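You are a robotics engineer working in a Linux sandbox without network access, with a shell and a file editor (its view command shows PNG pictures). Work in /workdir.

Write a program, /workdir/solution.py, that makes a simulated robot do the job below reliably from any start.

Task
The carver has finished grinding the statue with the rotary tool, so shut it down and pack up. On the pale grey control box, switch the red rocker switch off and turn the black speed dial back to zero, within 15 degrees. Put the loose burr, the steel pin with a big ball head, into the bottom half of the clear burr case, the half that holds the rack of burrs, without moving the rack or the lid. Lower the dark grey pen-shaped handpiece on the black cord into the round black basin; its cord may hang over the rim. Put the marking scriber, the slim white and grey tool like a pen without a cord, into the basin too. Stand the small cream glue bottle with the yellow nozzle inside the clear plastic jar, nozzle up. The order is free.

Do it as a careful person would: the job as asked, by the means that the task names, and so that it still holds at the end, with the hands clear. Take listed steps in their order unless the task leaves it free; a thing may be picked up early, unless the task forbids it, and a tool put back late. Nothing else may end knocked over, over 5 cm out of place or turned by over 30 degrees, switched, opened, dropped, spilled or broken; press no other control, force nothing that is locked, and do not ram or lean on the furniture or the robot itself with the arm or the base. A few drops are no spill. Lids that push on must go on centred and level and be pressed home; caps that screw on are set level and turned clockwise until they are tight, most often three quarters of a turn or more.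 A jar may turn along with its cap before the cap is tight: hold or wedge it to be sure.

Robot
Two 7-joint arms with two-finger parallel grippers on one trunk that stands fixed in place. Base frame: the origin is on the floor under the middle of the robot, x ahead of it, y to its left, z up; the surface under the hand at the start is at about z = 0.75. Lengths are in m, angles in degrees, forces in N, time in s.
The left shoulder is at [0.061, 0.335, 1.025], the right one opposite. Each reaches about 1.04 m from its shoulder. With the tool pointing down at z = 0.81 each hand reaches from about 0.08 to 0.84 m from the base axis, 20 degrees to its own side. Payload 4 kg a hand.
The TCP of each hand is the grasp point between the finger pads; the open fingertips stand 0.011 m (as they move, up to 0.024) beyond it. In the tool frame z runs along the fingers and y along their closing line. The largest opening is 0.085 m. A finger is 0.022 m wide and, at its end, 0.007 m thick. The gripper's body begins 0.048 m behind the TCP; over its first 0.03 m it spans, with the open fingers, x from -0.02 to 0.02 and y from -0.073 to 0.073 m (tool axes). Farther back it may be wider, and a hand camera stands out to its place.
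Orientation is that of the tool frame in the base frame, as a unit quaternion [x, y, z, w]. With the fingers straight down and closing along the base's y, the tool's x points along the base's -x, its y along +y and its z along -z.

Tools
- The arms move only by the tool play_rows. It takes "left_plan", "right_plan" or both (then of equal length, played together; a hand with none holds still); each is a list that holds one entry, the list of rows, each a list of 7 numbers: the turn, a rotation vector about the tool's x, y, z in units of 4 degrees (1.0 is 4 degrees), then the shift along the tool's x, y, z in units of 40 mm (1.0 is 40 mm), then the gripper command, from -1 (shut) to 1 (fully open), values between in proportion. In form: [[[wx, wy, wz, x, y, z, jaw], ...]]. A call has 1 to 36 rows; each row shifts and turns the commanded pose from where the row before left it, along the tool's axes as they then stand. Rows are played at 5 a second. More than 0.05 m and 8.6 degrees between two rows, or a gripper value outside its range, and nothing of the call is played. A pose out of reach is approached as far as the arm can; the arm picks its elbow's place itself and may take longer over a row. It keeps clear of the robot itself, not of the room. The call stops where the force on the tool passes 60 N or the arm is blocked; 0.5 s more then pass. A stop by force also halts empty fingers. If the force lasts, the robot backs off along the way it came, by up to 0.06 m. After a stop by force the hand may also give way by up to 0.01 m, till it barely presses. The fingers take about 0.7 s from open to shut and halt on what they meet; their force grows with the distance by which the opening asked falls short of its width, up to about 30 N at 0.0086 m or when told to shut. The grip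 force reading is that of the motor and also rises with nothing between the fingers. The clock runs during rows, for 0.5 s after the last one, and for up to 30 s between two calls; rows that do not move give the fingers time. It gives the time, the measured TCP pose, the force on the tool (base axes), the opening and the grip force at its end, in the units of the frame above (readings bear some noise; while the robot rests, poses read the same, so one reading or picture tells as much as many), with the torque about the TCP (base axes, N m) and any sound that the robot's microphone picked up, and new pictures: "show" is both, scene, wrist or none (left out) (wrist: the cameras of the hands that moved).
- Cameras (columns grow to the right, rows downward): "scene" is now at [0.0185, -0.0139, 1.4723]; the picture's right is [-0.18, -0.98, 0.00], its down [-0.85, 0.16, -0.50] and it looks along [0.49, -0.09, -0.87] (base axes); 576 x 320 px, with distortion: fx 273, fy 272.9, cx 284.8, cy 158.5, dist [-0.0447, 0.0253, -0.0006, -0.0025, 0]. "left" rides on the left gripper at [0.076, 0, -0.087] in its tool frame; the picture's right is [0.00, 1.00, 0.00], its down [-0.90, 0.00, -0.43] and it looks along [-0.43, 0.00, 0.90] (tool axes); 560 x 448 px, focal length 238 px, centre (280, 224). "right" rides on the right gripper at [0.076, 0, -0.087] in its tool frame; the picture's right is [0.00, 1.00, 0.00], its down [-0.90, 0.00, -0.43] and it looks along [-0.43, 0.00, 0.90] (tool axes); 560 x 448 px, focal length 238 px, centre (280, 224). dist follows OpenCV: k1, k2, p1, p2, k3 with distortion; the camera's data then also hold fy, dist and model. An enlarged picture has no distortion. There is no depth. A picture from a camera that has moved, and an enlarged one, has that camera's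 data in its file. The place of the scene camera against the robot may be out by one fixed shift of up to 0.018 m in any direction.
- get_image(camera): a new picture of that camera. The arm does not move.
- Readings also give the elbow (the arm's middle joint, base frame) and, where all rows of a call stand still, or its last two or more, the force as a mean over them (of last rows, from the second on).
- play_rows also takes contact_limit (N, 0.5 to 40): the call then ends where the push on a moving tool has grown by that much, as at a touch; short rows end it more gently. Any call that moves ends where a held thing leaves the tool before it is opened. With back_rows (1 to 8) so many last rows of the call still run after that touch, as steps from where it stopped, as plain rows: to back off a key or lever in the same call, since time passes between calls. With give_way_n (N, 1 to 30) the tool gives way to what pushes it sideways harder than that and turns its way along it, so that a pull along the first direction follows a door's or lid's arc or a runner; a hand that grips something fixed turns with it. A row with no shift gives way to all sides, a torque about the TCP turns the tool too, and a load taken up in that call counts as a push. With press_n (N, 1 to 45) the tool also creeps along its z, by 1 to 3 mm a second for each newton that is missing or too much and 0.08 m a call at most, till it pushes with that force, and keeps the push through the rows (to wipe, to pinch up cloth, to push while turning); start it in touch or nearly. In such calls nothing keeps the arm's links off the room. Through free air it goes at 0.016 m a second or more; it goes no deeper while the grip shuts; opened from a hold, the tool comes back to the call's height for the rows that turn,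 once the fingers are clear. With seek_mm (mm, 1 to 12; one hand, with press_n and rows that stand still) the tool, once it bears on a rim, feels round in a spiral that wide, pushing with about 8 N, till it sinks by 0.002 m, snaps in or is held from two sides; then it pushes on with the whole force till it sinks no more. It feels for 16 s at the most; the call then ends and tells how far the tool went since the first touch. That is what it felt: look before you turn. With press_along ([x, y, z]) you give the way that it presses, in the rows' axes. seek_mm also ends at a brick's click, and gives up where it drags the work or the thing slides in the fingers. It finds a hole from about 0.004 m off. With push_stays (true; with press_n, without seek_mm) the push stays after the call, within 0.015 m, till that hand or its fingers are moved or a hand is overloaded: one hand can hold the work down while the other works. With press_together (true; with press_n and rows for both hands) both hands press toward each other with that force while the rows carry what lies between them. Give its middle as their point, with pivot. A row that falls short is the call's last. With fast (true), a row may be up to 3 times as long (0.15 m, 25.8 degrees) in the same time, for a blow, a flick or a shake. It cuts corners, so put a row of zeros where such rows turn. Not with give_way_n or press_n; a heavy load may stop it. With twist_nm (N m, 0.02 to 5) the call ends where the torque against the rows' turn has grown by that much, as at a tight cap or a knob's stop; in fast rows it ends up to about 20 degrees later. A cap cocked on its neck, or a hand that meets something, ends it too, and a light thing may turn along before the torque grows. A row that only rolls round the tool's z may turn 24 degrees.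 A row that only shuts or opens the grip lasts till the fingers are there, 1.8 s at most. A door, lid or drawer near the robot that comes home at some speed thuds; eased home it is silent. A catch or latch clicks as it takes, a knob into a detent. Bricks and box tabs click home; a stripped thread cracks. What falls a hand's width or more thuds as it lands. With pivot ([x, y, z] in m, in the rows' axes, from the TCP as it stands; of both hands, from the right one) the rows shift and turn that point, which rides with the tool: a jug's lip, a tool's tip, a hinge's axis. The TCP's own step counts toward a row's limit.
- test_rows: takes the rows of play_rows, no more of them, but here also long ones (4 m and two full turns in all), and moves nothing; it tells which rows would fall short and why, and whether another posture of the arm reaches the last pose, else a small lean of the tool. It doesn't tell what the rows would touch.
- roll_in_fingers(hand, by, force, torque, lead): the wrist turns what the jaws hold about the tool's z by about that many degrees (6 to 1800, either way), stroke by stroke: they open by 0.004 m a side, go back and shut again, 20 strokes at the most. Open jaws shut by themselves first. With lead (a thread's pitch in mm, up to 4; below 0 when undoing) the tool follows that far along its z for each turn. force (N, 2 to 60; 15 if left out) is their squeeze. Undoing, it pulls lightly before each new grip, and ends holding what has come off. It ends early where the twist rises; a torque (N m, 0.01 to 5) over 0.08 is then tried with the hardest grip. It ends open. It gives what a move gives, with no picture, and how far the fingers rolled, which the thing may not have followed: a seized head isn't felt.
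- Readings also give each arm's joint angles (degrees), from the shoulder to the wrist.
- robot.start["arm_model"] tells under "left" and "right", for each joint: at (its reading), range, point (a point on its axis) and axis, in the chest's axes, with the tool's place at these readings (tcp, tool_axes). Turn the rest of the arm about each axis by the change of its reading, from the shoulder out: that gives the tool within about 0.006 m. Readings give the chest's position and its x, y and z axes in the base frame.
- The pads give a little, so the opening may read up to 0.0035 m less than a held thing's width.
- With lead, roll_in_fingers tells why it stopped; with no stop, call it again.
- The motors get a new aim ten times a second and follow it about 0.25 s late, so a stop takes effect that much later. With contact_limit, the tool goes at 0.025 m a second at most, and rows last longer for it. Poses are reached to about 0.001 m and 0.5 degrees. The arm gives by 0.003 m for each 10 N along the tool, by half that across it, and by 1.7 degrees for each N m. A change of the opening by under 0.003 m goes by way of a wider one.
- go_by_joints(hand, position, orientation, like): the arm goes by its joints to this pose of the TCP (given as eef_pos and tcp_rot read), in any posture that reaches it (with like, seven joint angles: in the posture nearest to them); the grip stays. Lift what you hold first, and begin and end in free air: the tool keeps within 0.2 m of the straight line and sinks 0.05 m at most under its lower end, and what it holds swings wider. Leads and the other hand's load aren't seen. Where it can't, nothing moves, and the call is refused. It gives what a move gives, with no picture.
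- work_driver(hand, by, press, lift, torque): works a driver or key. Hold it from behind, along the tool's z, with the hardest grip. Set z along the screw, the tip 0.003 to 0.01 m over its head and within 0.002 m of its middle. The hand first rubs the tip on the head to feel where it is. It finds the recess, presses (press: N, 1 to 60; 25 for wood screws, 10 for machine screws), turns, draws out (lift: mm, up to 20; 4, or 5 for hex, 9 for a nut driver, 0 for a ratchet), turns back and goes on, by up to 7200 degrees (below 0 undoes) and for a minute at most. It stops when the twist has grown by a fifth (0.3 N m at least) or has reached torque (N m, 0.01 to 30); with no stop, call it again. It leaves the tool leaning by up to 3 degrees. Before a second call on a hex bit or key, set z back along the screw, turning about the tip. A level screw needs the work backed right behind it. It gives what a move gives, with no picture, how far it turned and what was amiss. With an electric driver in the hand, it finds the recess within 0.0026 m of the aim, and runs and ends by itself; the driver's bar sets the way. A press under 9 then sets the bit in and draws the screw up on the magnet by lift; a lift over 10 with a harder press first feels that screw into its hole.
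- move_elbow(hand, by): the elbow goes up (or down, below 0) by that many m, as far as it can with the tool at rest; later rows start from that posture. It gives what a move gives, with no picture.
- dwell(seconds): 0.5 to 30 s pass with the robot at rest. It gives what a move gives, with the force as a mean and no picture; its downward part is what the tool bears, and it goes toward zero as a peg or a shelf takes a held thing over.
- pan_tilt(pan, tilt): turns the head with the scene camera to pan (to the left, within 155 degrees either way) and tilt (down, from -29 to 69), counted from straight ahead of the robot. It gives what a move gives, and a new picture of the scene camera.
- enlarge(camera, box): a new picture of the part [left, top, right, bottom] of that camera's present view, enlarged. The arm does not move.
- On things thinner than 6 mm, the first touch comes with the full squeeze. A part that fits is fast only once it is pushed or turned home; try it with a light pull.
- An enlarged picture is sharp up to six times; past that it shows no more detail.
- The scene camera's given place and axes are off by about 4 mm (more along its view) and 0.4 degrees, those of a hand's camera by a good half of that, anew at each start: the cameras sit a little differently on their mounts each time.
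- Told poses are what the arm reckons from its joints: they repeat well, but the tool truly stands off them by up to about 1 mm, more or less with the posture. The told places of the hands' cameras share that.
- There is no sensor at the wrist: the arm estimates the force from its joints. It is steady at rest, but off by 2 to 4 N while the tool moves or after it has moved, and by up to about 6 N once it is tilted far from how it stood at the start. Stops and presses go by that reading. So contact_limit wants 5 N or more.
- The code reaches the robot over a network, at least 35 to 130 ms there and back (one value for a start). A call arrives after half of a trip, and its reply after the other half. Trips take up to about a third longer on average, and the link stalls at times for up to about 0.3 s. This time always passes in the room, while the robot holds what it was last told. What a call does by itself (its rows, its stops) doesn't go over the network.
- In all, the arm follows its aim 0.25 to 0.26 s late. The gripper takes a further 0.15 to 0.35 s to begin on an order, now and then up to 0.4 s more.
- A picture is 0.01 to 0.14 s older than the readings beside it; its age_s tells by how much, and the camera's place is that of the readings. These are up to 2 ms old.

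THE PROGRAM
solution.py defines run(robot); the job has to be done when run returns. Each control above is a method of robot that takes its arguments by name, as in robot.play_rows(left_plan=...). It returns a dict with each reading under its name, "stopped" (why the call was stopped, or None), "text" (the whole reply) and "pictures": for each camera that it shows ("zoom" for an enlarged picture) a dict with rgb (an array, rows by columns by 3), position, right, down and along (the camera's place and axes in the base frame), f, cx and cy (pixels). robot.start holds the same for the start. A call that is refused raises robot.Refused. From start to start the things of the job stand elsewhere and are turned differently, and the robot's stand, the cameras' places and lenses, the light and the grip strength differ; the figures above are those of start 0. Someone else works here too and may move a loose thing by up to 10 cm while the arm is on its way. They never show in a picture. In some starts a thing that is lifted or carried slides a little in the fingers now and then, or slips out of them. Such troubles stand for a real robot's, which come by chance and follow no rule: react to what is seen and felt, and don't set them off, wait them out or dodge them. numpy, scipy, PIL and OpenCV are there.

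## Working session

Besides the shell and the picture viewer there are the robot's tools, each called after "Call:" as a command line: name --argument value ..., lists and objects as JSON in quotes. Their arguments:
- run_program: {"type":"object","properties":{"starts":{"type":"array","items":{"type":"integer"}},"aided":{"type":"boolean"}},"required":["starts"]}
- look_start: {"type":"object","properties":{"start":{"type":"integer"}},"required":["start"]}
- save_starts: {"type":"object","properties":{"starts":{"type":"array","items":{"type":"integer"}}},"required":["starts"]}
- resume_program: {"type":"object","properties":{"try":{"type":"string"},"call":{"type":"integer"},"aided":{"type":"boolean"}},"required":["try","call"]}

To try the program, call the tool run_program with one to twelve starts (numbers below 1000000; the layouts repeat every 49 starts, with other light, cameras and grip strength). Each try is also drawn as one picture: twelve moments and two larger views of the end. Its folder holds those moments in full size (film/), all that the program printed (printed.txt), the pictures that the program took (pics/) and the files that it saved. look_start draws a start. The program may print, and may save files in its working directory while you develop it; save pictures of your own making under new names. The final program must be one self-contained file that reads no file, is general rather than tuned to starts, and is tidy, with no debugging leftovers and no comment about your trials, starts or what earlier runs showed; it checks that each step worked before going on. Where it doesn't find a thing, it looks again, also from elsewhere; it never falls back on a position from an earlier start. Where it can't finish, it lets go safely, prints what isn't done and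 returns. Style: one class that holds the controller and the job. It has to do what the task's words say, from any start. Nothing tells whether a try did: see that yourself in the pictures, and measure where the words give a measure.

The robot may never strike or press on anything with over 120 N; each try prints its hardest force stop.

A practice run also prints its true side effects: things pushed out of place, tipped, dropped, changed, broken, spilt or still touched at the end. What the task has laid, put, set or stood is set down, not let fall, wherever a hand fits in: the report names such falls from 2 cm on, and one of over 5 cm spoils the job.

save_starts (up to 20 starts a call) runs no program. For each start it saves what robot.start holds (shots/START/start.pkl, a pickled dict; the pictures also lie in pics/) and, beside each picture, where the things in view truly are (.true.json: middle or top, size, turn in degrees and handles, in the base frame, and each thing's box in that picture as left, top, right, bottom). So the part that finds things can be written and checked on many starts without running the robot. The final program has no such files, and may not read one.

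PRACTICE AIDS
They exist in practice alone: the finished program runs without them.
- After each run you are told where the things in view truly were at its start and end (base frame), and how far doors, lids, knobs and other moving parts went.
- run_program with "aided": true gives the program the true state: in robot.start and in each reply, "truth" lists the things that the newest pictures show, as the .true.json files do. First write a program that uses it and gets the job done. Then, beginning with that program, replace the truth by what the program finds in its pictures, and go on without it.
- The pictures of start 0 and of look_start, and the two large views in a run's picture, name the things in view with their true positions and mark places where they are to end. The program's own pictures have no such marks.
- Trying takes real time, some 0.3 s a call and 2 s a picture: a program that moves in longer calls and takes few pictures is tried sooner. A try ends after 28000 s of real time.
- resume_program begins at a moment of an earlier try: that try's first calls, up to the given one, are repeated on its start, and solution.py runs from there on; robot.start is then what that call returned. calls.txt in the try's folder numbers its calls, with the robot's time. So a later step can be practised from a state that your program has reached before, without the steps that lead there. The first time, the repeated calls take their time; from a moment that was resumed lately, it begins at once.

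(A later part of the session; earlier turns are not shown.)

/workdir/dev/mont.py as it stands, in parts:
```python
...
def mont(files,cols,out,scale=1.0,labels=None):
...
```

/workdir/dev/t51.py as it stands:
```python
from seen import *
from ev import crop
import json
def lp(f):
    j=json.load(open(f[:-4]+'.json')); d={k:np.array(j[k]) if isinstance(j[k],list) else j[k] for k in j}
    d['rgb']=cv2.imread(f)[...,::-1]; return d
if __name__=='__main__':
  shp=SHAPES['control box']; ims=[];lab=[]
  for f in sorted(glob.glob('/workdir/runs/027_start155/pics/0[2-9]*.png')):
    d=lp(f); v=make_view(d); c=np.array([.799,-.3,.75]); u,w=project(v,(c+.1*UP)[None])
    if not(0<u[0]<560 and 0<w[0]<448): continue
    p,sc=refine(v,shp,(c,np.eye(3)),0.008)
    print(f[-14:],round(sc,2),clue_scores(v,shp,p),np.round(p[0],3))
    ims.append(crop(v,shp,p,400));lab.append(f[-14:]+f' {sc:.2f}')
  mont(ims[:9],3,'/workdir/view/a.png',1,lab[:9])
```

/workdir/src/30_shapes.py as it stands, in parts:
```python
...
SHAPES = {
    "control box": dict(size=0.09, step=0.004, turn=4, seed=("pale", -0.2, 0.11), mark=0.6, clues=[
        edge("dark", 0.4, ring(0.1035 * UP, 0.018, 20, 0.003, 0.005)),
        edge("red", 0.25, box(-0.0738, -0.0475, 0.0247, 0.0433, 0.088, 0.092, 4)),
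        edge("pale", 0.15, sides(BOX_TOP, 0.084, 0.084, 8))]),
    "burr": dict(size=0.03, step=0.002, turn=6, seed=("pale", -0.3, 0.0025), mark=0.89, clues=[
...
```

View /workdir/view/a.png

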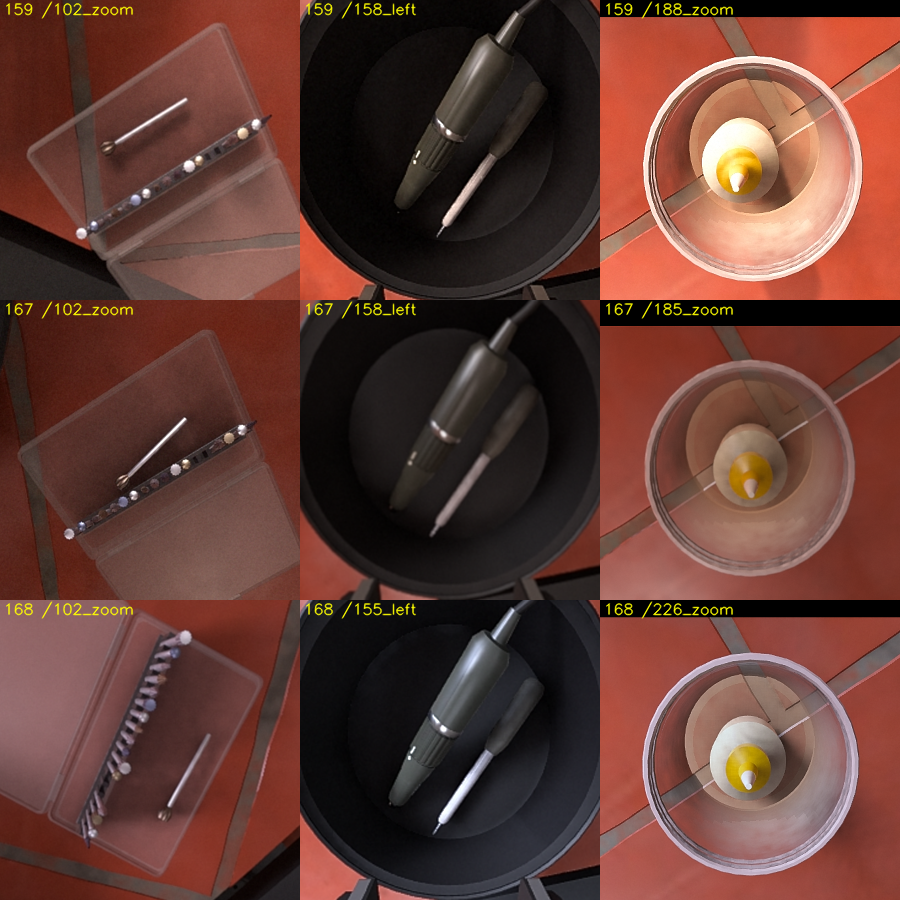

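Call:
run_program --starts '[169,170,171,172,173,174,175,176,177,178,179,180]'

```text
start 169: the program ran to its end; ended at 281 s after 159 calls; force stops 0; side effects: none; picture: runs/029_start169/film.png
truly, at the start (base frame, m): power switch middle [0.739, -0.216, 0.842], turned to 14.0 degrees (shut -14.0, open 14.0); speed dial middle [0.799, -0.25, 0.853], turned to 150.0 degrees (shut 0.0, open 270.0); round burr middle [0.386, -0.29, 0.753], turned -90.0 degrees; burr case top [0.251, -0.134, 0.754], turned 172.0 degrees; rotary handpiece middle [0.677, 0.331, 0.763], turned 126.0 degrees; black rubber basin top [0.34, 0.09, 0.754], turned -90.0 degrees; marking scriber middle [0.506, 0.313, 0.759], turned 98.0 degrees; glue bottle middle [0.202, 0.247, 0.799], turned -66.0 degrees; plastic jar top [0.4, 0.37, 0.753], turned -90.0 degrees; whetstone soaking trough middle [0.56, -0.575, 0.777], turned 0.0 degrees; black rubber basin middle [0.34, 0.09, 0.786], turned -90.0 degrees; large whetstone middle [0.58, -0.48, 0.764], turned -10.0 degrees; plastic jar middle [0.4, 0.37, 0.797], turned -90.0 degrees; collet ring middle [0.676, 0.331, 0.763], turned to -0.0 degrees (shut 0.0, open 60.0); handpiece cord middle [0.609, -0.029, 0.753]; burr case lid middle [0.261, -0.058, 0.753], turned to 180.0 degrees (shut 0.0, open 180.0)
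truly, at the end (base frame, m): power switch middle [0.737, -0.216, 0.842], turned to -14.0 degrees (shut -14.0, open 14.0); speed dial middle [0.799, -0.249, 0.853], turned to 1.4 degrees (shut 0.0, open 270.0); round burr middle [0.248, -0.145, 0.757], turned -99.0 degrees; burr case top [0.251, -0.134, 0.754], turned 172.0 degrees; rotary handpiece middle [0.341, 0.081, 0.786], turned -147.0 degrees; black rubber basin top [0.34, 0.09, 0.754], turned -90.0 degrees; marking scriber middle [0.359, 0.113, 0.763], turned 144.0 degrees; glue bottle middle [0.392, 0.37, 0.803], turned -36.0 degrees; plastic jar top [0.4, 0.37, 0.753], turned -90.0 degrees; plastic jar middle [0.4, 0.37, 0.797], turned -90.0 degrees; whetstone soaking trough middle [0.56, -0.575, 0.777], turned 0.0 degrees; large whetstone middle [0.58, -0.48, 0.764], turned -10.0 degrees; rough prop block middle [0.689, 0.536, 0.772], turned -149.0 degrees
truly, parts that move: power switch turns from -14 (shut) to 14 (open) degrees: 14 at the start, -14 to 14 on the way, -14 at the end; speed dial turns from 0 (shut) to 270 (open) degrees: 150 at the start, 1.4 to 150 on the way, 1.4 at the end; collet ring turns from 0 (shut) to 60 (open) degrees: -0 at the start, -0 to -0 on the way, 0 at the end; burr case lid turns from 0 (shut) to 180 (open) degrees: 180 at the start, 180 to 180 on the way, 180 at the end; burr rack turns from 0 (shut) to 75 (open) degrees: 72.1 at the start, 72.1 to 72.1 on the way, 72.1 at the end; direction switch slides from 0 (shut) to 16 (open) mm: 0 at the start, 0 to 0 on the way, 0 at the end
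All done.

start 170: the program ran to its end; ended at 259 s after 157 calls; force stops 0; side effects: none; picture: runs/029_start170/film.png
truly, at the start (base frame, m): power switch middle [0.789, -0.266, 0.842], turned to 14.0 degrees (shut -14.0, open 14.0); speed dial middle [0.849, -0.3, 0.853], turned to 150.0 degrees (shut 0.0, open 270.0); round burr middle [0.436, -0.34, 0.753], turned -90.0 degrees; burr case top [0.389, -0.246, 0.754], turned -165.0 degrees; rotary handpiece middle [0.726, 0.281, 0.763], turned 126.0 degrees; black rubber basin top [0.39, 0.04, 0.754], turned -90.0 degrees; marking scriber middle [0.556, 0.263, 0.759], turned 98.0 degrees; glue bottle middle [0.357, 0.332, 0.799], turned 101.0 degrees; plastic jar top [0.45, 0.32, 0.753], turned -90.0 degrees; drum burr middle [0.435, -0.225, 0.781], turned -165.0 degrees; cone burr middle [0.418, -0.23, 0.781], turned -165.0 degrees; drum burr middle [0.379, -0.24, 0.781], turned -165.0 degrees; ball burr middle [0.429, -0.226, 0.778], turned -165.0 degrees; drum burr middle [0.406, -0.231, 0.777], turned -165.0 degrees; ball burr middle [0.4, -0.232, 0.776], turned -165.0 degrees; flame burr middle [0.412, -0.23, 0.777], turned -165.0 degrees
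truly, at the end (base frame, m): power switch middle [0.789, -0.266, 0.842], turned to 14.0 degrees (shut -14.0, open 14.0); speed dial middle [0.849, -0.3, 0.853], turned to 1.8 degrees (shut 0.0, open 270.0); round burr middle [0.393, -0.26, 0.757], turned -77.0 degrees; burr case top [0.389, -0.246, 0.754], turned -165.0 degrees; rotary handpiece middle [0.397, 0.05, 0.785], turned -155.0 degrees; black rubber basin top [0.39, 0.04, 0.754], turned -90.0 degrees; marking scriber middle [0.367, 0.018, 0.763], turned 132.0 degrees; glue bottle middle [0.451, 0.32, 0.803], turned 101.0 degrees; plastic jar middle [0.45, 0.32, 0.797], turned -90.0 degrees; whetstone soaking trough middle [0.61, -0.625, 0.777], turned 0.0 degrees; large whetstone middle [0.63, -0.53, 0.764], turned -10.0 degrees; flame burr middle [0.356, -0.246, 0.781], turned -165.0 degrees; drum burr middle [0.379, -0.24, 0.781], turned -165.0 degrees; needle burr middle [0.395, -0.236, 0.781], turned -165.0 degrees; ball burr middle [0.4, -0.232, 0.776], turned -165.0 degrees; drum burr middle [0.406, -0.231, 0.777], turned -165.0 degrees
truly, parts that move: power switch turns from -14 (shut) to 14 (open) degrees: 14 at the start, 12.4 to 14 on the way, 14 at the end; speed dial turns from 0 (shut) to 270 (open) degrees: 150 at the start, 1.2 to 150 on the way, 1.8 at the end; burr rack turns from 0 (shut) to 75 (open) degrees: 72.1 at the start, 72.1 to 72.1 on the way, 72.1 at the end; collet ring turns from 0 (shut) to 60 (open) degrees: -0 at the start, -0 to -0 on the way, 0 at the end; direction switch slides from 0 (shut) to 16 (open) mm: 0 at the start, 0 to 0 on the way, 0 at the end; burr case lid turns from 0 (shut) to 180 (open) degrees: 180 at the start, 180 to 180 on the way, 180 at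 the end
All done.

start 171: the program ran to its end; ended at 274 s after 161 calls; force stops 0; side effects: none; picture: runs/029_start171/film.png
truly, at the start (base frame, m): power switch middle [0.789, -0.316, 0.842], turned to 14.0 degrees (shut -14.0, open 14.0); speed dial middle [0.849, -0.35, 0.853], turned to 150.0 degrees (shut 0.0, open 270.0); round burr middle [0.436, -0.39, 0.753], turned -90.0 degrees; burr case top [0.414, -0.257, 0.754], turned 178.0 degrees; rotary handpiece middle [0.726, 0.231, 0.763], turned 126.0 degrees; black rubber basin top [0.39, -0.01, 0.754], turned -90.0 degrees; marking scriber middle [0.556, 0.213, 0.759], turned 98.0 degrees; glue bottle middle [0.297, 0.301, 0.799], turned 14.0 degrees; plastic jar top [0.45, 0.27, 0.753], turned -90.0 degrees; plastic jar middle [0.45, 0.27, 0.797], turned -90.0 degrees; black rubber basin middle [0.39, -0.01, 0.786], turned -90.0 degrees; collet ring middle [0.726, 0.231, 0.763], turned to -0.0 degrees (shut 0.0, open 60.0); small lead plug middle [0.805, 0.031, 0.753], turned 82.0 degrees; whetstone soaking trough middle [0.61, -0.675, 0.777], turned 0.0 degrees; handpiece cord middle [0.659, -0.129, 0.753]; rough prop block middle [0.739, 0.436, 0.772], turned -149.0 degrees
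truly, at the end (base frame, m): power switch middle [0.787, -0.316, 0.842], turned to -14.0 degrees (shut -14.0, open 14.0); speed dial middle [0.85, -0.349, 0.853], turned to 1.8 degrees (shut 0.0, open 270.0); round burr middle [0.411, -0.273, 0.757], turned -94.0 degrees; burr case top [0.414, -0.257, 0.754], turned 178.0 degrees; rotary handpiece middle [0.379, -0.011, 0.784], turned -143.0 degrees; black rubber basin top [0.39, -0.01, 0.754], turned -90.0 degrees; marking scriber middle [0.407, 0.013, 0.763], turned 144.0 degrees; glue bottle middle [0.452, 0.271, 0.803], turned 29.0 degrees; plastic jar top [0.45, 0.27, 0.753], turned -90.0 degrees; plastic jar middle [0.45, 0.27, 0.797], turned -90.0 degrees; whetstone soaking trough middle [0.61, -0.675, 0.777], turned 0.0 degrees; large whetstone middle [0.63, -0.58, 0.764], turned -10.0 degrees; drum burr middle [0.406, -0.248, 0.781], turned 178.0 degrees; ball burr middle [0.371, -0.246, 0.779], turned 178.0 degrees; flame burr middle [0.382, -0.247, 0.781], turned 178.0 degrees; drum burr middle [0.377, -0.245, 0.776], turned 178.0 degrees
truly, parts that move: power switch turns from -14 (shut) to 14 (open) degrees: 14 at the start, -14 to 14 on the way, -14 at the end; speed dial turns from 0 (shut) to 270 (open) degrees: 150 at the start, 1.4 to 150 on the way, 1.8 at the end; collet ring turns from 0 (shut) to 60 (open) degrees: -0 at the start, -0 to -0 on the way, 0 at the end; direction switch slides from 0 (shut) to 16 (open) mm: 0 at the start, 0 to 0 on the way, -0 at the end; burr case lid turns from 0 (shut) to 180 (open) degrees: 180 at the start, 180 to 180 on the way, 180 at the end; burr rack turns from 0 (shut) to 75 (open) degrees: 72.1 at the start, 72.1 to 72.1 on the way, 72.1 at the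 end
All done.

start 172: the program ran to its end; ended at 277 s after 162 calls; force stops 0; side effects: none; picture: runs/029_start172/film.png
truly, at the start (base frame, m): power switch middle [0.739, -0.266, 0.842], turned to 14.0 degrees (shut -14.0, open 14.0); speed dial middle [0.799, -0.3, 0.853], turned to 150.0 degrees (shut 0.0, open 270.0); round burr middle [0.386, -0.34, 0.753], turned -87.0 degrees; burr case top [0.27, -0.255, 0.754], turned 26.0 degrees; rotary handpiece middle [0.676, 0.281, 0.763], turned 126.0 degrees; black rubber basin top [0.34, 0.04, 0.754], turned -90.0 degrees; marking scriber middle [0.506, 0.263, 0.759], turned 98.0 degrees; glue bottle middle [0.265, 0.309, 0.799], turned 172.0 degrees; plastic jar top [0.4, 0.32, 0.753], turned -90.0 degrees; plastic jar middle [0.4, 0.32, 0.797], turned -90.0 degrees; black rubber basin middle [0.34, 0.04, 0.786], turned -90.0 degrees; whetstone soaking trough middle [0.56, -0.625, 0.777], turned 0.0 degrees; burr case lid middle [0.304, -0.325, 0.753], turned to 180.0 degrees (shut 0.0, open 180.0); large whetstone middle [0.58, -0.53, 0.764], turned -10.0 degrees; drum burr middle [0.23, -0.284, 0.781], turned 26.0 degrees; ball burr middle [0.235, -0.283, 0.778], turned 26.0 degrees
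truly, at the end (base frame, m): power switch middle [0.737, -0.266, 0.842], turned to -14.0 degrees (shut -14.0, open 14.0); speed dial middle [0.799, -0.3, 0.853], turned to 1.9 degrees (shut 0.0, open 270.0); round burr middle [0.256, -0.246, 0.757], turned -62.0 degrees; burr case top [0.27, -0.255, 0.754], turned 26.0 degrees; rotary handpiece middle [0.338, 0.032, 0.786], turned -150.0 degrees; black rubber basin top [0.34, 0.04, 0.754], turned -90.0 degrees; marking scriber middle [0.359, 0.061, 0.763], turned 144.0 degrees; glue bottle middle [0.396, 0.32, 0.803], turned -173.0 degrees; plastic jar top [0.4, 0.32, 0.753], turned -90.0 degrees; plastic jar middle [0.4, 0.32, 0.797], turned -90.0 degrees; whetstone soaking trough middle [0.56, -0.625, 0.777], turned 0.0 degrees; large whetstone middle [0.58, -0.53, 0.764], turned -10.0 degrees; burr case lid middle [0.304, -0.324, 0.753], turned to 180.0 degrees (shut 0.0, open 180.0); drum burr middle [0.23, -0.284, 0.781], turned 26.0 degrees; cone burr middle [0.245, -0.277, 0.781], turned 26.0 degrees; ball burr middle [0.235, -0.283, 0.778], turned 26.0 degrees
truly, parts that move: power switch turns from -14 (shut) to 14 (open) degrees: 14 at the start, -14 to 14 on the way, -14 at the end; speed dial turns from 0 (shut) to 270 (open) degrees: 150 at the start, 1.9 to 150.1 on the way, 1.9 at the end; burr case lid turns from 0 (shut) to 180 (open) degrees: 180 at the start, 180 to 180 on the way, 180 at the end; collet ring turns from 0 (shut) to 60 (open) degrees: -0 at the start, -0 to -0 on the way, 0 at the end; burr rack turns from 0 (shut) to 75 (open) degrees: 72.3 at the start, 72.3 to 72.3 on the way, 72.3 at the end; direction switch slides from 0 (shut) to 16 (open) mm: 0 at the start, 0 to 0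 on the way, -0 at the end
All done.

start 173: the program ran to its end; ended at 256 s after 156 calls; force stops 0; side effects: none; picture: runs/029_start173/film.png
truly, at the start (base frame, m): speed dial middle [0.799, -0.3, 0.853], turned to 150.0 degrees (shut 0.0, open 270.0); round burr middle [0.386, -0.34, 0.753], turned -90.0 degrees; burr case top [0.255, -0.17, 0.754], turned 177.0 degrees; rotary handpiece middle [0.676, 0.281, 0.763], turned 126.0 degrees; black rubber basin top [0.34, 0.04, 0.754], turned -90.0 degrees; marking scriber middle [0.506, 0.263, 0.759], turned 98.0 degrees; glue bottle middle [0.387, 0.224, 0.799], turned -140.0 degrees; plastic jar top [0.4, 0.32, 0.753], turned -90.0 degrees; plastic jar middle [0.4, 0.32, 0.797], turned -90.0 degrees; collet ring middle [0.676, 0.281, 0.763], turned to -0.0 degrees (shut 0.0, open 60.0); black rubber basin middle [0.34, 0.04, 0.786], turned -90.0 degrees; small lead plug middle [0.755, 0.081, 0.753], turned 82.0 degrees; rough prop block middle [0.689, 0.486, 0.772], turned -149.0 degrees; whetstone soaking trough middle [0.56, -0.625, 0.777], turned 0.0 degrees; handpiece cord middle [0.609, -0.079, 0.753]; large whetstone middle [0.58, -0.53, 0.764], turned -10.0 degrees
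truly, at the end (base frame, m): power switch middle [0.737, -0.266, 0.842], turned to -14.0 degrees (shut -14.0, open 14.0); speed dial middle [0.799, -0.3, 0.853], turned to 1.0 degrees (shut 0.0, open 270.0); round burr middle [0.249, -0.184, 0.757], turned -93.0 degrees; burr case top [0.255, -0.17, 0.754], turned 177.0 degrees; rotary handpiece middle [0.349, 0.05, 0.785], turned -158.0 degrees; black rubber basin top [0.34, 0.04, 0.754], turned -90.0 degrees; marking scriber middle [0.318, 0.019, 0.763], turned 132.0 degrees; glue bottle middle [0.401, 0.32, 0.803], turned -110.0 degrees; plastic jar top [0.4, 0.32, 0.753], turned -90.0 degrees; plastic jar middle [0.4, 0.32, 0.797], turned -90.0 degrees; whetstone soaking trough middle [0.56, -0.625, 0.777], turned 0.0 degrees; large whetstone middle [0.58, -0.53, 0.764], turned -10.0 degrees; rough prop block middle [0.689, 0.486, 0.772], turned -149.0 degrees; rough prop block middle [0.659, 0.649, 0.772], turned -143.0 degrees
truly, parts that move: speed dial turns from 0 (shut) to 270 (open) degrees: 150 at the start, 1 to 150 on the way, 1 at the end; collet ring turns from 0 (shut) to 60 (open) degrees: -0 at the start, -0 to -0 on the way, 0 at the end; burr rack turns from 0 (shut) to 75 (open) degrees: 72.1 at the start, 72.1 to 72.1 on the way, 72.1 at the end; burr case lid turns from 0 (shut) to 180 (open) degrees: 180 at the start, 180 to 180 on the way, 180 at the end; power switch turns from -14 (shut) to 14 (open) degrees: 14 at the start, -14 to 14 on the way, -14 at the end; direction switch slides from 0 (shut) to 16 (open) mm: 0 at the start, 0 to 0 on the way, 0 at the end
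All done.

start 174: the program ran to its end; ended at 262 s after 155 calls; force stops 0; side effects: none; picture: runs/029_start174/film.png
truly, at the start (base frame, m): power switch middle [0.739, -0.216, 0.842], turned to 14.0 degrees (shut -14.0, open 14.0); speed dial middle [0.799, -0.25, 0.853], turned to 150.0 degrees (shut 0.0, open 270.0); round burr middle [0.386, -0.29, 0.753], turned -90.0 degrees; burr case top [0.248, -0.107, 0.754], turned -120.0 degrees; rotary handpiece middle [0.677, 0.331, 0.763], turned 126.0 degrees; black rubber basin top [0.34, 0.09, 0.754], turned -90.0 degrees; marking scriber middle [0.506, 0.313, 0.759], turned 98.0 degrees; glue bottle middle [0.23, 0.377, 0.799], turned -33.0 degrees; plastic jar top [0.4, 0.37, 0.753], turned -90.0 degrees; plastic jar middle [0.4, 0.37, 0.797], turned -90.0 degrees; black rubber basin middle [0.34, 0.09, 0.786], turned -90.0 degrees; handpiece rest middle [0.56, -0.25, 0.765], turned -90.0 degrees; collet ring middle [0.676, 0.331, 0.763], turned to -0.0 degrees (shut 0.0, open 60.0); burr rack middle [0.235, -0.099, 0.765], turned to 72.1 degrees (shut 0.0, open 75.0); burr case middle [0.248, -0.107, 0.756], turned -120.0 degrees; handpiece cord middle [0.609, -0.029, 0.753]
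truly, at the end (base frame, m): power switch middle [0.737, -0.216, 0.842], turned to -14.0 degrees (shut -14.0, open 14.0); speed dial middle [0.799, -0.25, 0.853], turned to 1.0 degrees (shut 0.0, open 270.0); round burr middle [0.262, -0.116, 0.757], turned 148.0 degrees; burr case top [0.248, -0.107, 0.754], turned -120.0 degrees; rotary handpiece middle [0.349, 0.097, 0.786], turned -156.0 degrees; black rubber basin top [0.34, 0.09, 0.754], turned -90.0 degrees; marking scriber middle [0.318, 0.068, 0.763], turned 131.0 degrees; glue bottle middle [0.392, 0.37, 0.803], turned -46.0 degrees; plastic jar top [0.4, 0.37, 0.753], turned -90.0 degrees; plastic jar middle [0.4, 0.37, 0.797], turned -90.0 degrees; whetstone soaking trough middle [0.56, -0.575, 0.777], turned 0.0 degrees; large whetstone middle [0.58, -0.48, 0.764], turned -10.0 degrees; rough prop block middle [0.689, 0.536, 0.772], turned -149.0 degrees
truly, parts that move: power switch turns from -14 (shut) to 14 (open) degrees: 14 at the start, -14 to 14 on the way, -14 at the end; speed dial turns from 0 (shut) to 270 (open) degrees: 150 at the start, 1 to 150.1 on the way, 1 at the end; collet ring turns from 0 (shut) to 60 (open) degrees: -0 at the start, -0 to -0 on the way, 0 at the end; burr rack turns from 0 (shut) to 75 (open) degrees: 72.1 at the start, 72.1 to 72.1 on the way, 72.1 at the end; burr case lid turns from 0 (shut) to 180 (open) degrees: 180 at the start, 180 to 180 on the way, 180 at the end; direction switch slides from 0 (shut) to 16 (open) mm: 0 at the start, 0 to 0 on the way, 0 at the end
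All done.

start 175: the program ran to its end; ended at 266 s after 156 calls; force stops 0; side effects: none; picture: runs/029_start175/film.png
truly, at the start (base frame, m): power switch middle [0.739, -0.316, 0.842], turned to 14.0 degrees (shut -14.0, open 14.0); speed dial middle [0.799, -0.35, 0.853], turned to 150.0 degrees (shut 0.0, open 270.0); round burr middle [0.386, -0.39, 0.753], turned -90.0 degrees; burr case top [0.386, -0.274, 0.754], turned -128.0 degrees; rotary handpiece middle [0.676, 0.231, 0.763], turned 126.0 degrees; black rubber basin top [0.34, -0.01, 0.754], turned -90.0 degrees; marking scriber middle [0.506, 0.213, 0.759], turned 98.0 degrees; glue bottle middle [0.231, 0.264, 0.799], turned -15.0 degrees; plastic jar top [0.4, 0.27, 0.753], turned -90.0 degrees; plastic jar middle [0.4, 0.27, 0.797], turned -90.0 degrees; black rubber basin middle [0.34, -0.01, 0.786], turned -90.0 degrees; whetstone soaking trough middle [0.56, -0.675, 0.777], turned 0.0 degrees; large whetstone middle [0.58, -0.58, 0.764], turned -10.0 degrees; ball burr middle [0.369, -0.279, 0.776], turned -128.0 degrees; drum burr middle [0.374, -0.275, 0.781], turned -128.0 degrees; flame burr middle [0.376, -0.27, 0.777], turned -128.0 degrees
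truly, at the end (base frame, m): power switch middle [0.737, -0.317, 0.842], turned to -14.0 degrees (shut -14.0, open 14.0); speed dial middle [0.799, -0.35, 0.853], turned to 1.9 degrees (shut 0.0, open 270.0); round burr middle [0.397, -0.283, 0.757], turned -38.0 degrees; burr case top [0.386, -0.274, 0.754], turned -128.0 degrees; rotary handpiece middle [0.335, -0.012, 0.785], turned -160.0 degrees; black rubber basin top [0.34, -0.01, 0.754], turned -90.0 degrees; marking scriber middle [0.363, 0.009, 0.763], turned 132.0 degrees; glue bottle middle [0.397, 0.27, 0.803], turned 15.0 degrees; plastic jar top [0.4, 0.27, 0.753], turned -90.0 degrees; plastic jar middle [0.4, 0.27, 0.797], turned -90.0 degrees; large whetstone middle [0.58, -0.58, 0.764], turned -10.0 degrees; whetstone soaking trough middle [0.56, -0.675, 0.777], turned 0.0 degrees; drum burr middle [0.374, -0.275, 0.781], turned -128.0 degrees; burr rack middle [0.374, -0.265, 0.765], turned to 72.1 degrees (shut 0.0, open 75.0); handpiece rest middle [0.56, -0.35, 0.765], turned -90.0 degrees; burr case middle [0.386, -0.274, 0.756], turned -128.0 degrees
truly, parts that move: power switch turns from -14 (shut) to 14 (open) degrees: 14 at the start, -14 to 14 on the way, -14 at the end; speed dial turns from 0 (shut) to 270 (open) degrees: 150 at the start, 1.9 to 150 on the way, 1.9 at the end; burr rack turns from 0 (shut) to 75 (open) degrees: 72.1 at the start, 72.1 to 72.1 on the way, 72.1 at the end; collet ring turns from 0 (shut) to 60 (open) degrees: -0 at the start, -0 to -0 on the way, 0 at the end; burr case lid turns from 0 (shut) to 180 (open) degrees: 180 at the start, 180 to 180 on the way, 180 at the end; direction switch slides from 0 (shut) to 16 (open) mm: 0 at the start, 0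 to 0 on the way, 0 at the end
All done.

start 176: the program ran to its end; ended at 271 s after 161 calls; force stops 0; side effects: none; picture: runs/029_start176/film.png
truly, at the start (base frame, m): power switch middle [0.739, -0.266, 0.842], turned to 14.0 degrees (shut -14.0, open 14.0); speed dial middle [0.799, -0.3, 0.853], turned to 150.0 degrees (shut 0.0, open 270.0); round burr middle [0.386, -0.34, 0.753], turned -90.0 degrees; burr case top [0.268, -0.29, 0.754], turned 162.0 degrees; rotary handpiece middle [0.676, 0.281, 0.763], turned 126.0 degrees; black rubber basin top [0.34, 0.04, 0.754], turned -90.0 degrees; marking scriber middle [0.506, 0.263, 0.759], turned 98.0 degrees; glue bottle middle [0.26, 0.465, 0.799], turned 43.0 degrees; plastic jar top [0.4, 0.32, 0.753], turned -90.0 degrees; plastic jar middle [0.4, 0.32, 0.797], turned -90.0 degrees; black rubber basin middle [0.34, 0.04, 0.786], turned -90.0 degrees; drum burr middle [0.317, -0.297, 0.781], turned 162.0 degrees; ball burr middle [0.312, -0.294, 0.778], turned 162.0 degrees; cone burr middle [0.301, -0.292, 0.781], turned 162.0 degrees; needle burr middle [0.306, -0.292, 0.778], turned 162.0 degrees; flame burr middle [0.295, -0.289, 0.777], turned 162.0 degrees
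truly, at the end (base frame, m): power switch middle [0.736, -0.267, 0.842], turned to -14.0 degrees (shut -14.0, open 14.0); speed dial middle [0.799, -0.299, 0.853], turned to 1.4 degrees (shut 0.0, open 270.0); round burr middle [0.249, -0.314, 0.757], turned 77.0 degrees; burr case top [0.268, -0.29, 0.754], turned 162.0 degrees; rotary handpiece middle [0.35, 0.051, 0.785], turned -158.0 degrees; black rubber basin top [0.34, 0.04, 0.754], turned -90.0 degrees; marking scriber middle [0.317, 0.021, 0.763], turned 131.0 degrees; glue bottle middle [0.401, 0.318, 0.803], turned 11.0 degrees; plastic jar middle [0.4, 0.32, 0.797], turned -90.0 degrees; whetstone soaking trough middle [0.56, -0.625, 0.777], turned 0.0 degrees; large whetstone middle [0.58, -0.53, 0.764], turned -10.0 degrees; drum burr middle [0.317, -0.297, 0.781], turned 162.0 degrees; burr rack middle [0.272, -0.276, 0.765], turned to 72.1 degrees (shut 0.0, open 75.0); burr case middle [0.268, -0.29, 0.756], turned 162.0 degrees; rough prop block middle [0.689, 0.486, 0.772], turned -149.0 degrees; rough prop block middle [0.659, 0.649, 0.772], turned -143.0 degrees
truly, parts that move: power switch turns from -14 (shut) to 14 (open) degrees: 14 at the start, -14 to 14 on the way, -14 at the end; speed dial turns from 0 (shut) to 270 (open) degrees: 150 at the start, 1.4 to 150 on the way, 1.4 at the end; collet ring turns from 0 (shut) to 60 (open) degrees: -0 at the start, -0 to -0 on the way, 0 at the end; direction switch slides from 0 (shut) to 16 (open) mm: 0 at the start, 0 to 0 on the way, 0 at the end; burr rack turns from 0 (shut) to 75 (open) degrees: 72.1 at the start, 72.1 to 72.1 on the way, 72.1 at the end; burr case lid turns from 0 (shut) to 180 (open) degrees: 180 at the start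, 180 to 180 on the way, 180 at the end
All done.

start 177: the program ran to its end; ended at 282 s after 156 calls; force stops 0; side effects: none; picture: runs/029_start177/film.png
truly, at the start (base frame, m): power switch middle [0.739, -0.266, 0.842], turned to 14.0 degrees (shut -14.0, open 14.0); speed dial middle [0.799, -0.3, 0.853], turned to 150.0 degrees (shut 0.0, open 270.0); round burr middle [0.386, -0.34, 0.753], turned -90.0 degrees; burr case top [0.301, -0.207, 0.754], turned 85.0 degrees; rotary handpiece middle [0.676, 0.281, 0.763], turned 126.0 degrees; black rubber basin top [0.34, 0.04, 0.754], turned -90.0 degrees; marking scriber middle [0.506, 0.263, 0.759], turned 98.0 degrees; glue bottle middle [0.236, 0.206, 0.799], turned 3.0 degrees; plastic jar top [0.4, 0.32, 0.753], turned -90.0 degrees; plastic jar middle [0.4, 0.32, 0.797], turned -90.0 degrees; black rubber basin middle [0.34, 0.04, 0.786], turned -90.0 degrees; whetstone soaking trough middle [0.56, -0.625, 0.777], turned 0.0 degrees; large whetstone middle [0.58, -0.53, 0.764], turned -10.0 degrees; collet ring middle [0.676, 0.281, 0.763], turned to -0.0 degrees (shut 0.0, open 60.0); drum burr middle [0.305, -0.257, 0.781], turned 85.0 degrees
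truly, at the end (base frame, m): power switch middle [0.737, -0.266, 0.842], turned to -14.0 degrees (shut -14.0, open 14.0); speed dial middle [0.8, -0.298, 0.853], turned to 1.3 degrees (shut 0.0, open 270.0); round burr middle [0.303, -0.202, 0.757], turned -174.0 degrees; burr case top [0.301, -0.207, 0.754], turned 85.0 degrees; rotary handpiece middle [0.348, 0.05, 0.785], turned -155.0 degrees; black rubber basin top [0.34, 0.04, 0.754], turned -90.0 degrees; marking scriber middle [0.319, 0.019, 0.763], turned 132.0 degrees; glue bottle middle [0.396, 0.321, 0.803], turned 31.0 degrees; plastic jar top [0.4, 0.32, 0.753], turned -90.0 degrees; plastic jar middle [0.4, 0.32, 0.797], turned -90.0 degrees; whetstone soaking trough middle [0.56, -0.625, 0.777], turned 0.0 degrees; large whetstone middle [0.58, -0.53, 0.764], turned -10.0 degrees; drum burr middle [0.305, -0.257, 0.781], turned 85.0 degrees; ball burr middle [0.306, -0.251, 0.778], turned 85.0 degrees; cone burr middle [0.307, -0.239, 0.781], turned 85.0 degrees; needle burr middle [0.307, -0.245, 0.778], turned 85.0 degrees
truly, parts that move: power switch turns from -14 (shut) to 14 (open) degrees: 14 at the start, -14 to 14 on the way, -14 at the end; speed dial turns from 0 (shut) to 270 (open) degrees: 150 at the start, 1.3 to 150 on the way, 1.3 at the end; collet ring turns from 0 (shut) to 60 (open) degrees: -0 at the start, -0 to -0 on the way, 0 at the end; burr rack turns from 0 (shut) to 75 (open) degrees: 72.1 at the start, 72.1 to 72.1 on the way, 72.1 at the end; burr case lid turns from 0 (shut) to 180 (open) degrees: 180 at the start, 180 to 180 on the way, 180 at the end; direction switch slides from 0 (shut) to 16 (open) mm: 0 at the start, 0 to 0 on the way, -0 at the end
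All done.

start 178: the program ran to its end; ended at 260 s after 155 calls; force stops 0; side effects: none; picture: runs/029_start178/film.png
truly, at the start (base frame, m): power switch middle [0.789, -0.266, 0.842], turned to 14.0 degrees (shut -14.0, open 14.0); speed dial middle [0.849, -0.3, 0.853], turned to 150.0 degrees (shut 0.0, open 270.0); round burr middle [0.436, -0.34, 0.753], turned -90.0 degrees; burr case top [0.296, -0.274, 0.754], turned 170.0 degrees; rotary handpiece middle [0.726, 0.281, 0.763], turned 126.0 degrees; black rubber basin top [0.39, 0.04, 0.754], turned -90.0 degrees; marking scriber middle [0.556, 0.263, 0.759], turned 98.0 degrees; glue bottle middle [0.313, 0.289, 0.799], turned -26.0 degrees; plastic jar top [0.45, 0.32, 0.753], turned -90.0 degrees; plastic jar middle [0.45, 0.32, 0.797], turned -90.0 degrees; black rubber basin middle [0.39, 0.04, 0.786], turned -90.0 degrees
truly, at the end (base frame, m): power switch middle [0.787, -0.266, 0.842], turned to -14.0 degrees (shut -14.0, open 14.0); speed dial middle [0.849, -0.3, 0.853], turned to 0.0 degrees (shut 0.0, open 270.0); round burr middle [0.288, -0.29, 0.757], turned -100.0 degrees; burr case top [0.296, -0.274, 0.754], turned 170.0 degrees; rotary handpiece middle [0.387, 0.037, 0.785], turned -151.0 degrees; black rubber basin top [0.39, 0.04, 0.754], turned -90.0 degrees; marking scriber middle [0.409, 0.063, 0.763], turned 144.0 degrees; glue bottle middle [0.452, 0.32, 0.803], turned -11.0 degrees; plastic jar middle [0.45, 0.32, 0.797], turned -90.0 degrees; whetstone soaking trough middle [0.61, -0.625, 0.777], turned 0.0 degrees; drum burr middle [0.346, -0.274, 0.781], turned 170.0 degrees; large whetstone middle [0.63, -0.53, 0.764], turned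 -10.0 degrees; drum burr middle [0.289, -0.264, 0.781], turned 170.0 degrees; burr case middle [0.296, -0.274, 0.756], turned 170.0 degrees; burr rack middle [0.298, -0.26, 0.765], turned to 72.1 degrees (shut 0.0, open 75.0)
truly, parts that move: power switch turns from -14 (shut) to 14 (open) degrees: 14 at the start, -14 to 14 on the way, -14 at the end; speed dial turns from 0 (shut) to 270 (open) degrees: 150 at the start, 0 to 150 on the way, 0 at the end; burr rack turns from 0 (shut) to 75 (open) degrees: 72.1 at the start, 72.1 to 72.1 on the way, 72.1 at the end; collet ring turns from 0 (shut) to 60 (open) degrees: -0 at the start, -0 to -0 on the way, 0 at the end; direction switch slides from 0 (shut) to 16 (open) mm: 0 at the start, 0 to 0 on the way, 0 at the end; burr case lid turns from 0 (shut) to 180 (open) degrees: 180 at the start, 180 to 180 on the way, 180 at the end
All done.

start 179: the program ran to its end; ended at 268 s after 158 calls; force stops 0; side effects: none; picture: runs/029_start179/film.png
truly, at the start (base frame, m): power switch middle [0.739, -0.316, 0.842], turned to 14.0 degrees (shut -14.0, open 14.0); speed dial middle [0.799, -0.35, 0.853], turned to 150.0 degrees (shut 0.0, open 270.0); round burr middle [0.386, -0.39, 0.753], turned -90.0 degrees; burr case top [0.35, -0.257, 0.754], turned -11.0 degrees; rotary handpiece middle [0.676, 0.231, 0.763], turned 126.0 degrees; black rubber basin top [0.34, -0.01, 0.754], turned -90.0 degrees; marking scriber middle [0.506, 0.213, 0.759], turned 98.0 degrees; glue bottle middle [0.229, 0.228, 0.799], turned 151.0 degrees; black rubber basin middle [0.34, -0.01, 0.786], turned -90.0 degrees; plastic jar middle [0.4, 0.27, 0.797], turned -90.0 degrees
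truly, at the end (base frame, m): power switch middle [0.737, -0.316, 0.842], turned to -14.0 degrees (shut -14.0, open 14.0); speed dial middle [0.799, -0.35, 0.853], turned to 1.6 degrees (shut 0.0, open 270.0); round burr middle [0.354, -0.243, 0.757], turned 78.0 degrees; burr case top [0.35, -0.257, 0.754], turned -11.0 degrees; rotary handpiece middle [0.338, -0.018, 0.786], turned -160.0 degrees; black rubber basin top [0.34, -0.01, 0.754], turned -90.0 degrees; marking scriber middle [0.363, 0.009, 0.763], turned 131.0 degrees; glue bottle middle [0.398, 0.27, 0.803], turned -175.0 degrees; plastic jar top [0.4, 0.27, 0.753], turned -90.0 degrees; plastic jar middle [0.4, 0.27, 0.797], turned -90.0 degrees; large whetstone middle [0.58, -0.58, 0.764], turned -10.0 degrees; whetstone soaking trough middle [0.56, -0.675, 0.777], turned 0.0 degrees; burr case lid middle [0.335, -0.333, 0.753], turned to 180.0 degrees (shut 0.0, open 180.0); ball burr middle [0.391, -0.275, 0.779], turned -11.0 degrees; flame burr middle [0.38, -0.272, 0.781], turned -11.0 degrees; needle burr middle [0.397, -0.275, 0.781], turned -11.0 degrees
truly, parts that move: power switch turns from -14 (shut) to 14 (open) degrees: 14 at the start, -14 to 14 on the way, -14 at the end; speed dial turns from 0 (shut) to 270 (open) degrees: 150 at the start, 1.6 to 150 on the way, 1.6 at the end; burr case lid turns from 0 (shut) to 180 (open) degrees: 180 at the start, 180 to 180 on the way, 180 at the end; collet ring turns from 0 (shut) to 60 (open) degrees: -0 at the start, -0 to -0 on the way, 0 at the end; direction switch slides from 0 (shut) to 16 (open) mm: 0 at the start, 0 to 0 on the way, 0 at the end; burr rack turns from 0 (shut) to 75 (open) degrees: 72.1 at the start, 72.1 to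 72.1 on the way, 72.1 at the end
All done.

start 180: the program ran to its end; ended at 287 s after 159 calls; force stops 0; side effects: none; picture: runs/029_start180/film.png
truly, at the start (base frame, m): power switch middle [0.739, -0.216, 0.842], turned to 14.0 degrees (shut -14.0, open 14.0); speed dial middle [0.799, -0.25, 0.853], turned to 150.0 degrees (shut 0.0, open 270.0); round burr middle [0.386, -0.29, 0.753], turned -90.0 degrees; burr case top [0.362, -0.12, 0.754], turned 122.0 degrees; rotary handpiece middle [0.676, 0.331, 0.763], turned 126.0 degrees; black rubber basin top [0.34, 0.09, 0.754], turned -90.0 degrees; marking scriber middle [0.506, 0.313, 0.759], turned 98.0 degrees; glue bottle middle [0.269, 0.414, 0.799], turned 14.0 degrees; plastic jar top [0.4, 0.37, 0.753], turned -90.0 degrees; plastic jar middle [0.4, 0.37, 0.797], turned -90.0 degrees; whetstone soaking trough middle [0.56, -0.575, 0.777], turned 0.0 degrees; large whetstone middle [0.58, -0.48, 0.764], turned -10.0 degrees; black rubber basin middle [0.34, 0.09, 0.786], turned -90.0 degrees; collet ring middle [0.676, 0.331, 0.763], turned to -0.0 degrees (shut 0.0, open 60.0)
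truly, at the end (base frame, m): power switch middle [0.737, -0.216, 0.842], turned to -14.0 degrees (shut -14.0, open 14.0); speed dial middle [0.799, -0.25, 0.853], turned to -0.0 degrees (shut 0.0, open 270.0); round burr middle [0.349, -0.128, 0.757], turned 29.0 degrees; burr case top [0.362, -0.12, 0.754], turned 122.0 degrees; rotary handpiece middle [0.351, 0.103, 0.785], turned -161.0 degrees; black rubber basin top [0.34, 0.09, 0.754], turned -90.0 degrees; marking scriber middle [0.318, 0.07, 0.763], turned 131.0 degrees; glue bottle middle [0.396, 0.371, 0.803], turned -1.0 degrees; plastic jar top [0.4, 0.37, 0.753], turned -90.0 degrees; plastic jar middle [0.4, 0.37, 0.797], turned -90.0 degrees; whetstone soaking trough middle [0.56, -0.575, 0.777], turned 0.0 degrees; large whetstone middle [0.58, -0.48, 0.764], turned -10.0 degrees; rough prop block middle [0.689, 0.536, 0.772], turned -149.0 degrees
truly, parts that move: power switch turns from -14 (shut) to 14 (open) degrees: 14 at the start, -14 to 14 on the way, -14 at the end; speed dial turns from 0 (shut) to 270 (open) degrees: 150 at the start, -0 to 150 on the way, -0 at the end; collet ring turns from 0 (shut) to 60 (open) degrees: -0 at the start, -0 to -0 on the way, 0 at the end; direction switch slides from 0 (shut) to 16 (open) mm: 0 at the start, 0 to 0 on the way, 0 at the end; burr case lid turns from 0 (shut) to 180 (open) degrees: 171.7 at the start, 171.7 to 172.4 on the way, 172.4 at the end; burr rack turns from 0 (shut) to 75 (open) degrees: 75 at the start, 74.9 to 75 on the way, 74.9 at the end
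All done.
```

```bash
cd /workdir/runs/029_start170; sed -n 16,40p calls.txt | tr '\n' ';'; ls pics/*.png | sed -n 12,26p | tr '\n' ' '; cd /workdir/dev; cat > t56.py <<'E'
from t51 import *
shp=SHAPES['control box']; ims=[];lab=[]
for f in sorted(glob.glob('/workdir/runs/029_start170/pics/0[23]*.png'))[1:10]:
    d=lp(f); ims.append(cv2.resize(d['rgb'][...,::-1],(420,336))); lab.append(f[-14:]); print(f[-14:],np.round(d['position'],3),d['f'])
mont(ims,3,'/workdir/view/a.png',1,lab)
E
python t56.py
```

```text
16 35.6 s play_rows;17 35.7 s get_image;18 37.2 s enlarge;19 40.2 s play_rows;20 40.2 s get_image;21 40.6 s enlarge;22 42.0 s play_rows;23 45.4 s play_rows;24 46.5 s play_rows;25 48.5 s play_rows;26 48.5 s get_image;27 49.1 s enlarge;28 49.2 s get_image;29 49.2 s enlarge;30 52.0 s play_rows;31 52.0 s get_image;32 52.6 s enlarge;33 52.7 s get_image;34 52.8 s enlarge;35 54.6 s play_rows;36 56.9 s play_rows;37 59.0 s play_rows;38 63.9 s play_rows;39 65.3 s play_rows;40 66.4 s play_rows;pics/018_zoom.png pics/019_zoom.png pics/022_right.png pics/023_zoom.png pics/026_right.png pics/027_zoom.png pics/033_right.png pics/034_zoom.png pics/035_right.png pics/036_zoom.png pics/039_right.png pics/040_zoom.png pics/041_right.png pics/042_zoom.png pics/068_right.png s/023_zoom.png [ 0.694 -0.281  1.141] 783.1
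/026_right.png [ 0.813 -0.29   1.082] 237.7
s/027_zoom.png [ 0.813 -0.29   1.082] 640.0
/033_right.png [ 0.693 -0.29   1.08 ] 237.7
s/034_zoom.png [ 0.693 -0.29   1.08 ] 645.4
/035_right.png [ 0.693 -0.29   1.08 ] 237.7
s/036_zoom.png [ 0.693 -0.29   1.08 ] 944.1
/039_right.png [ 0.815 -0.289  1.08 ] 237.7
```

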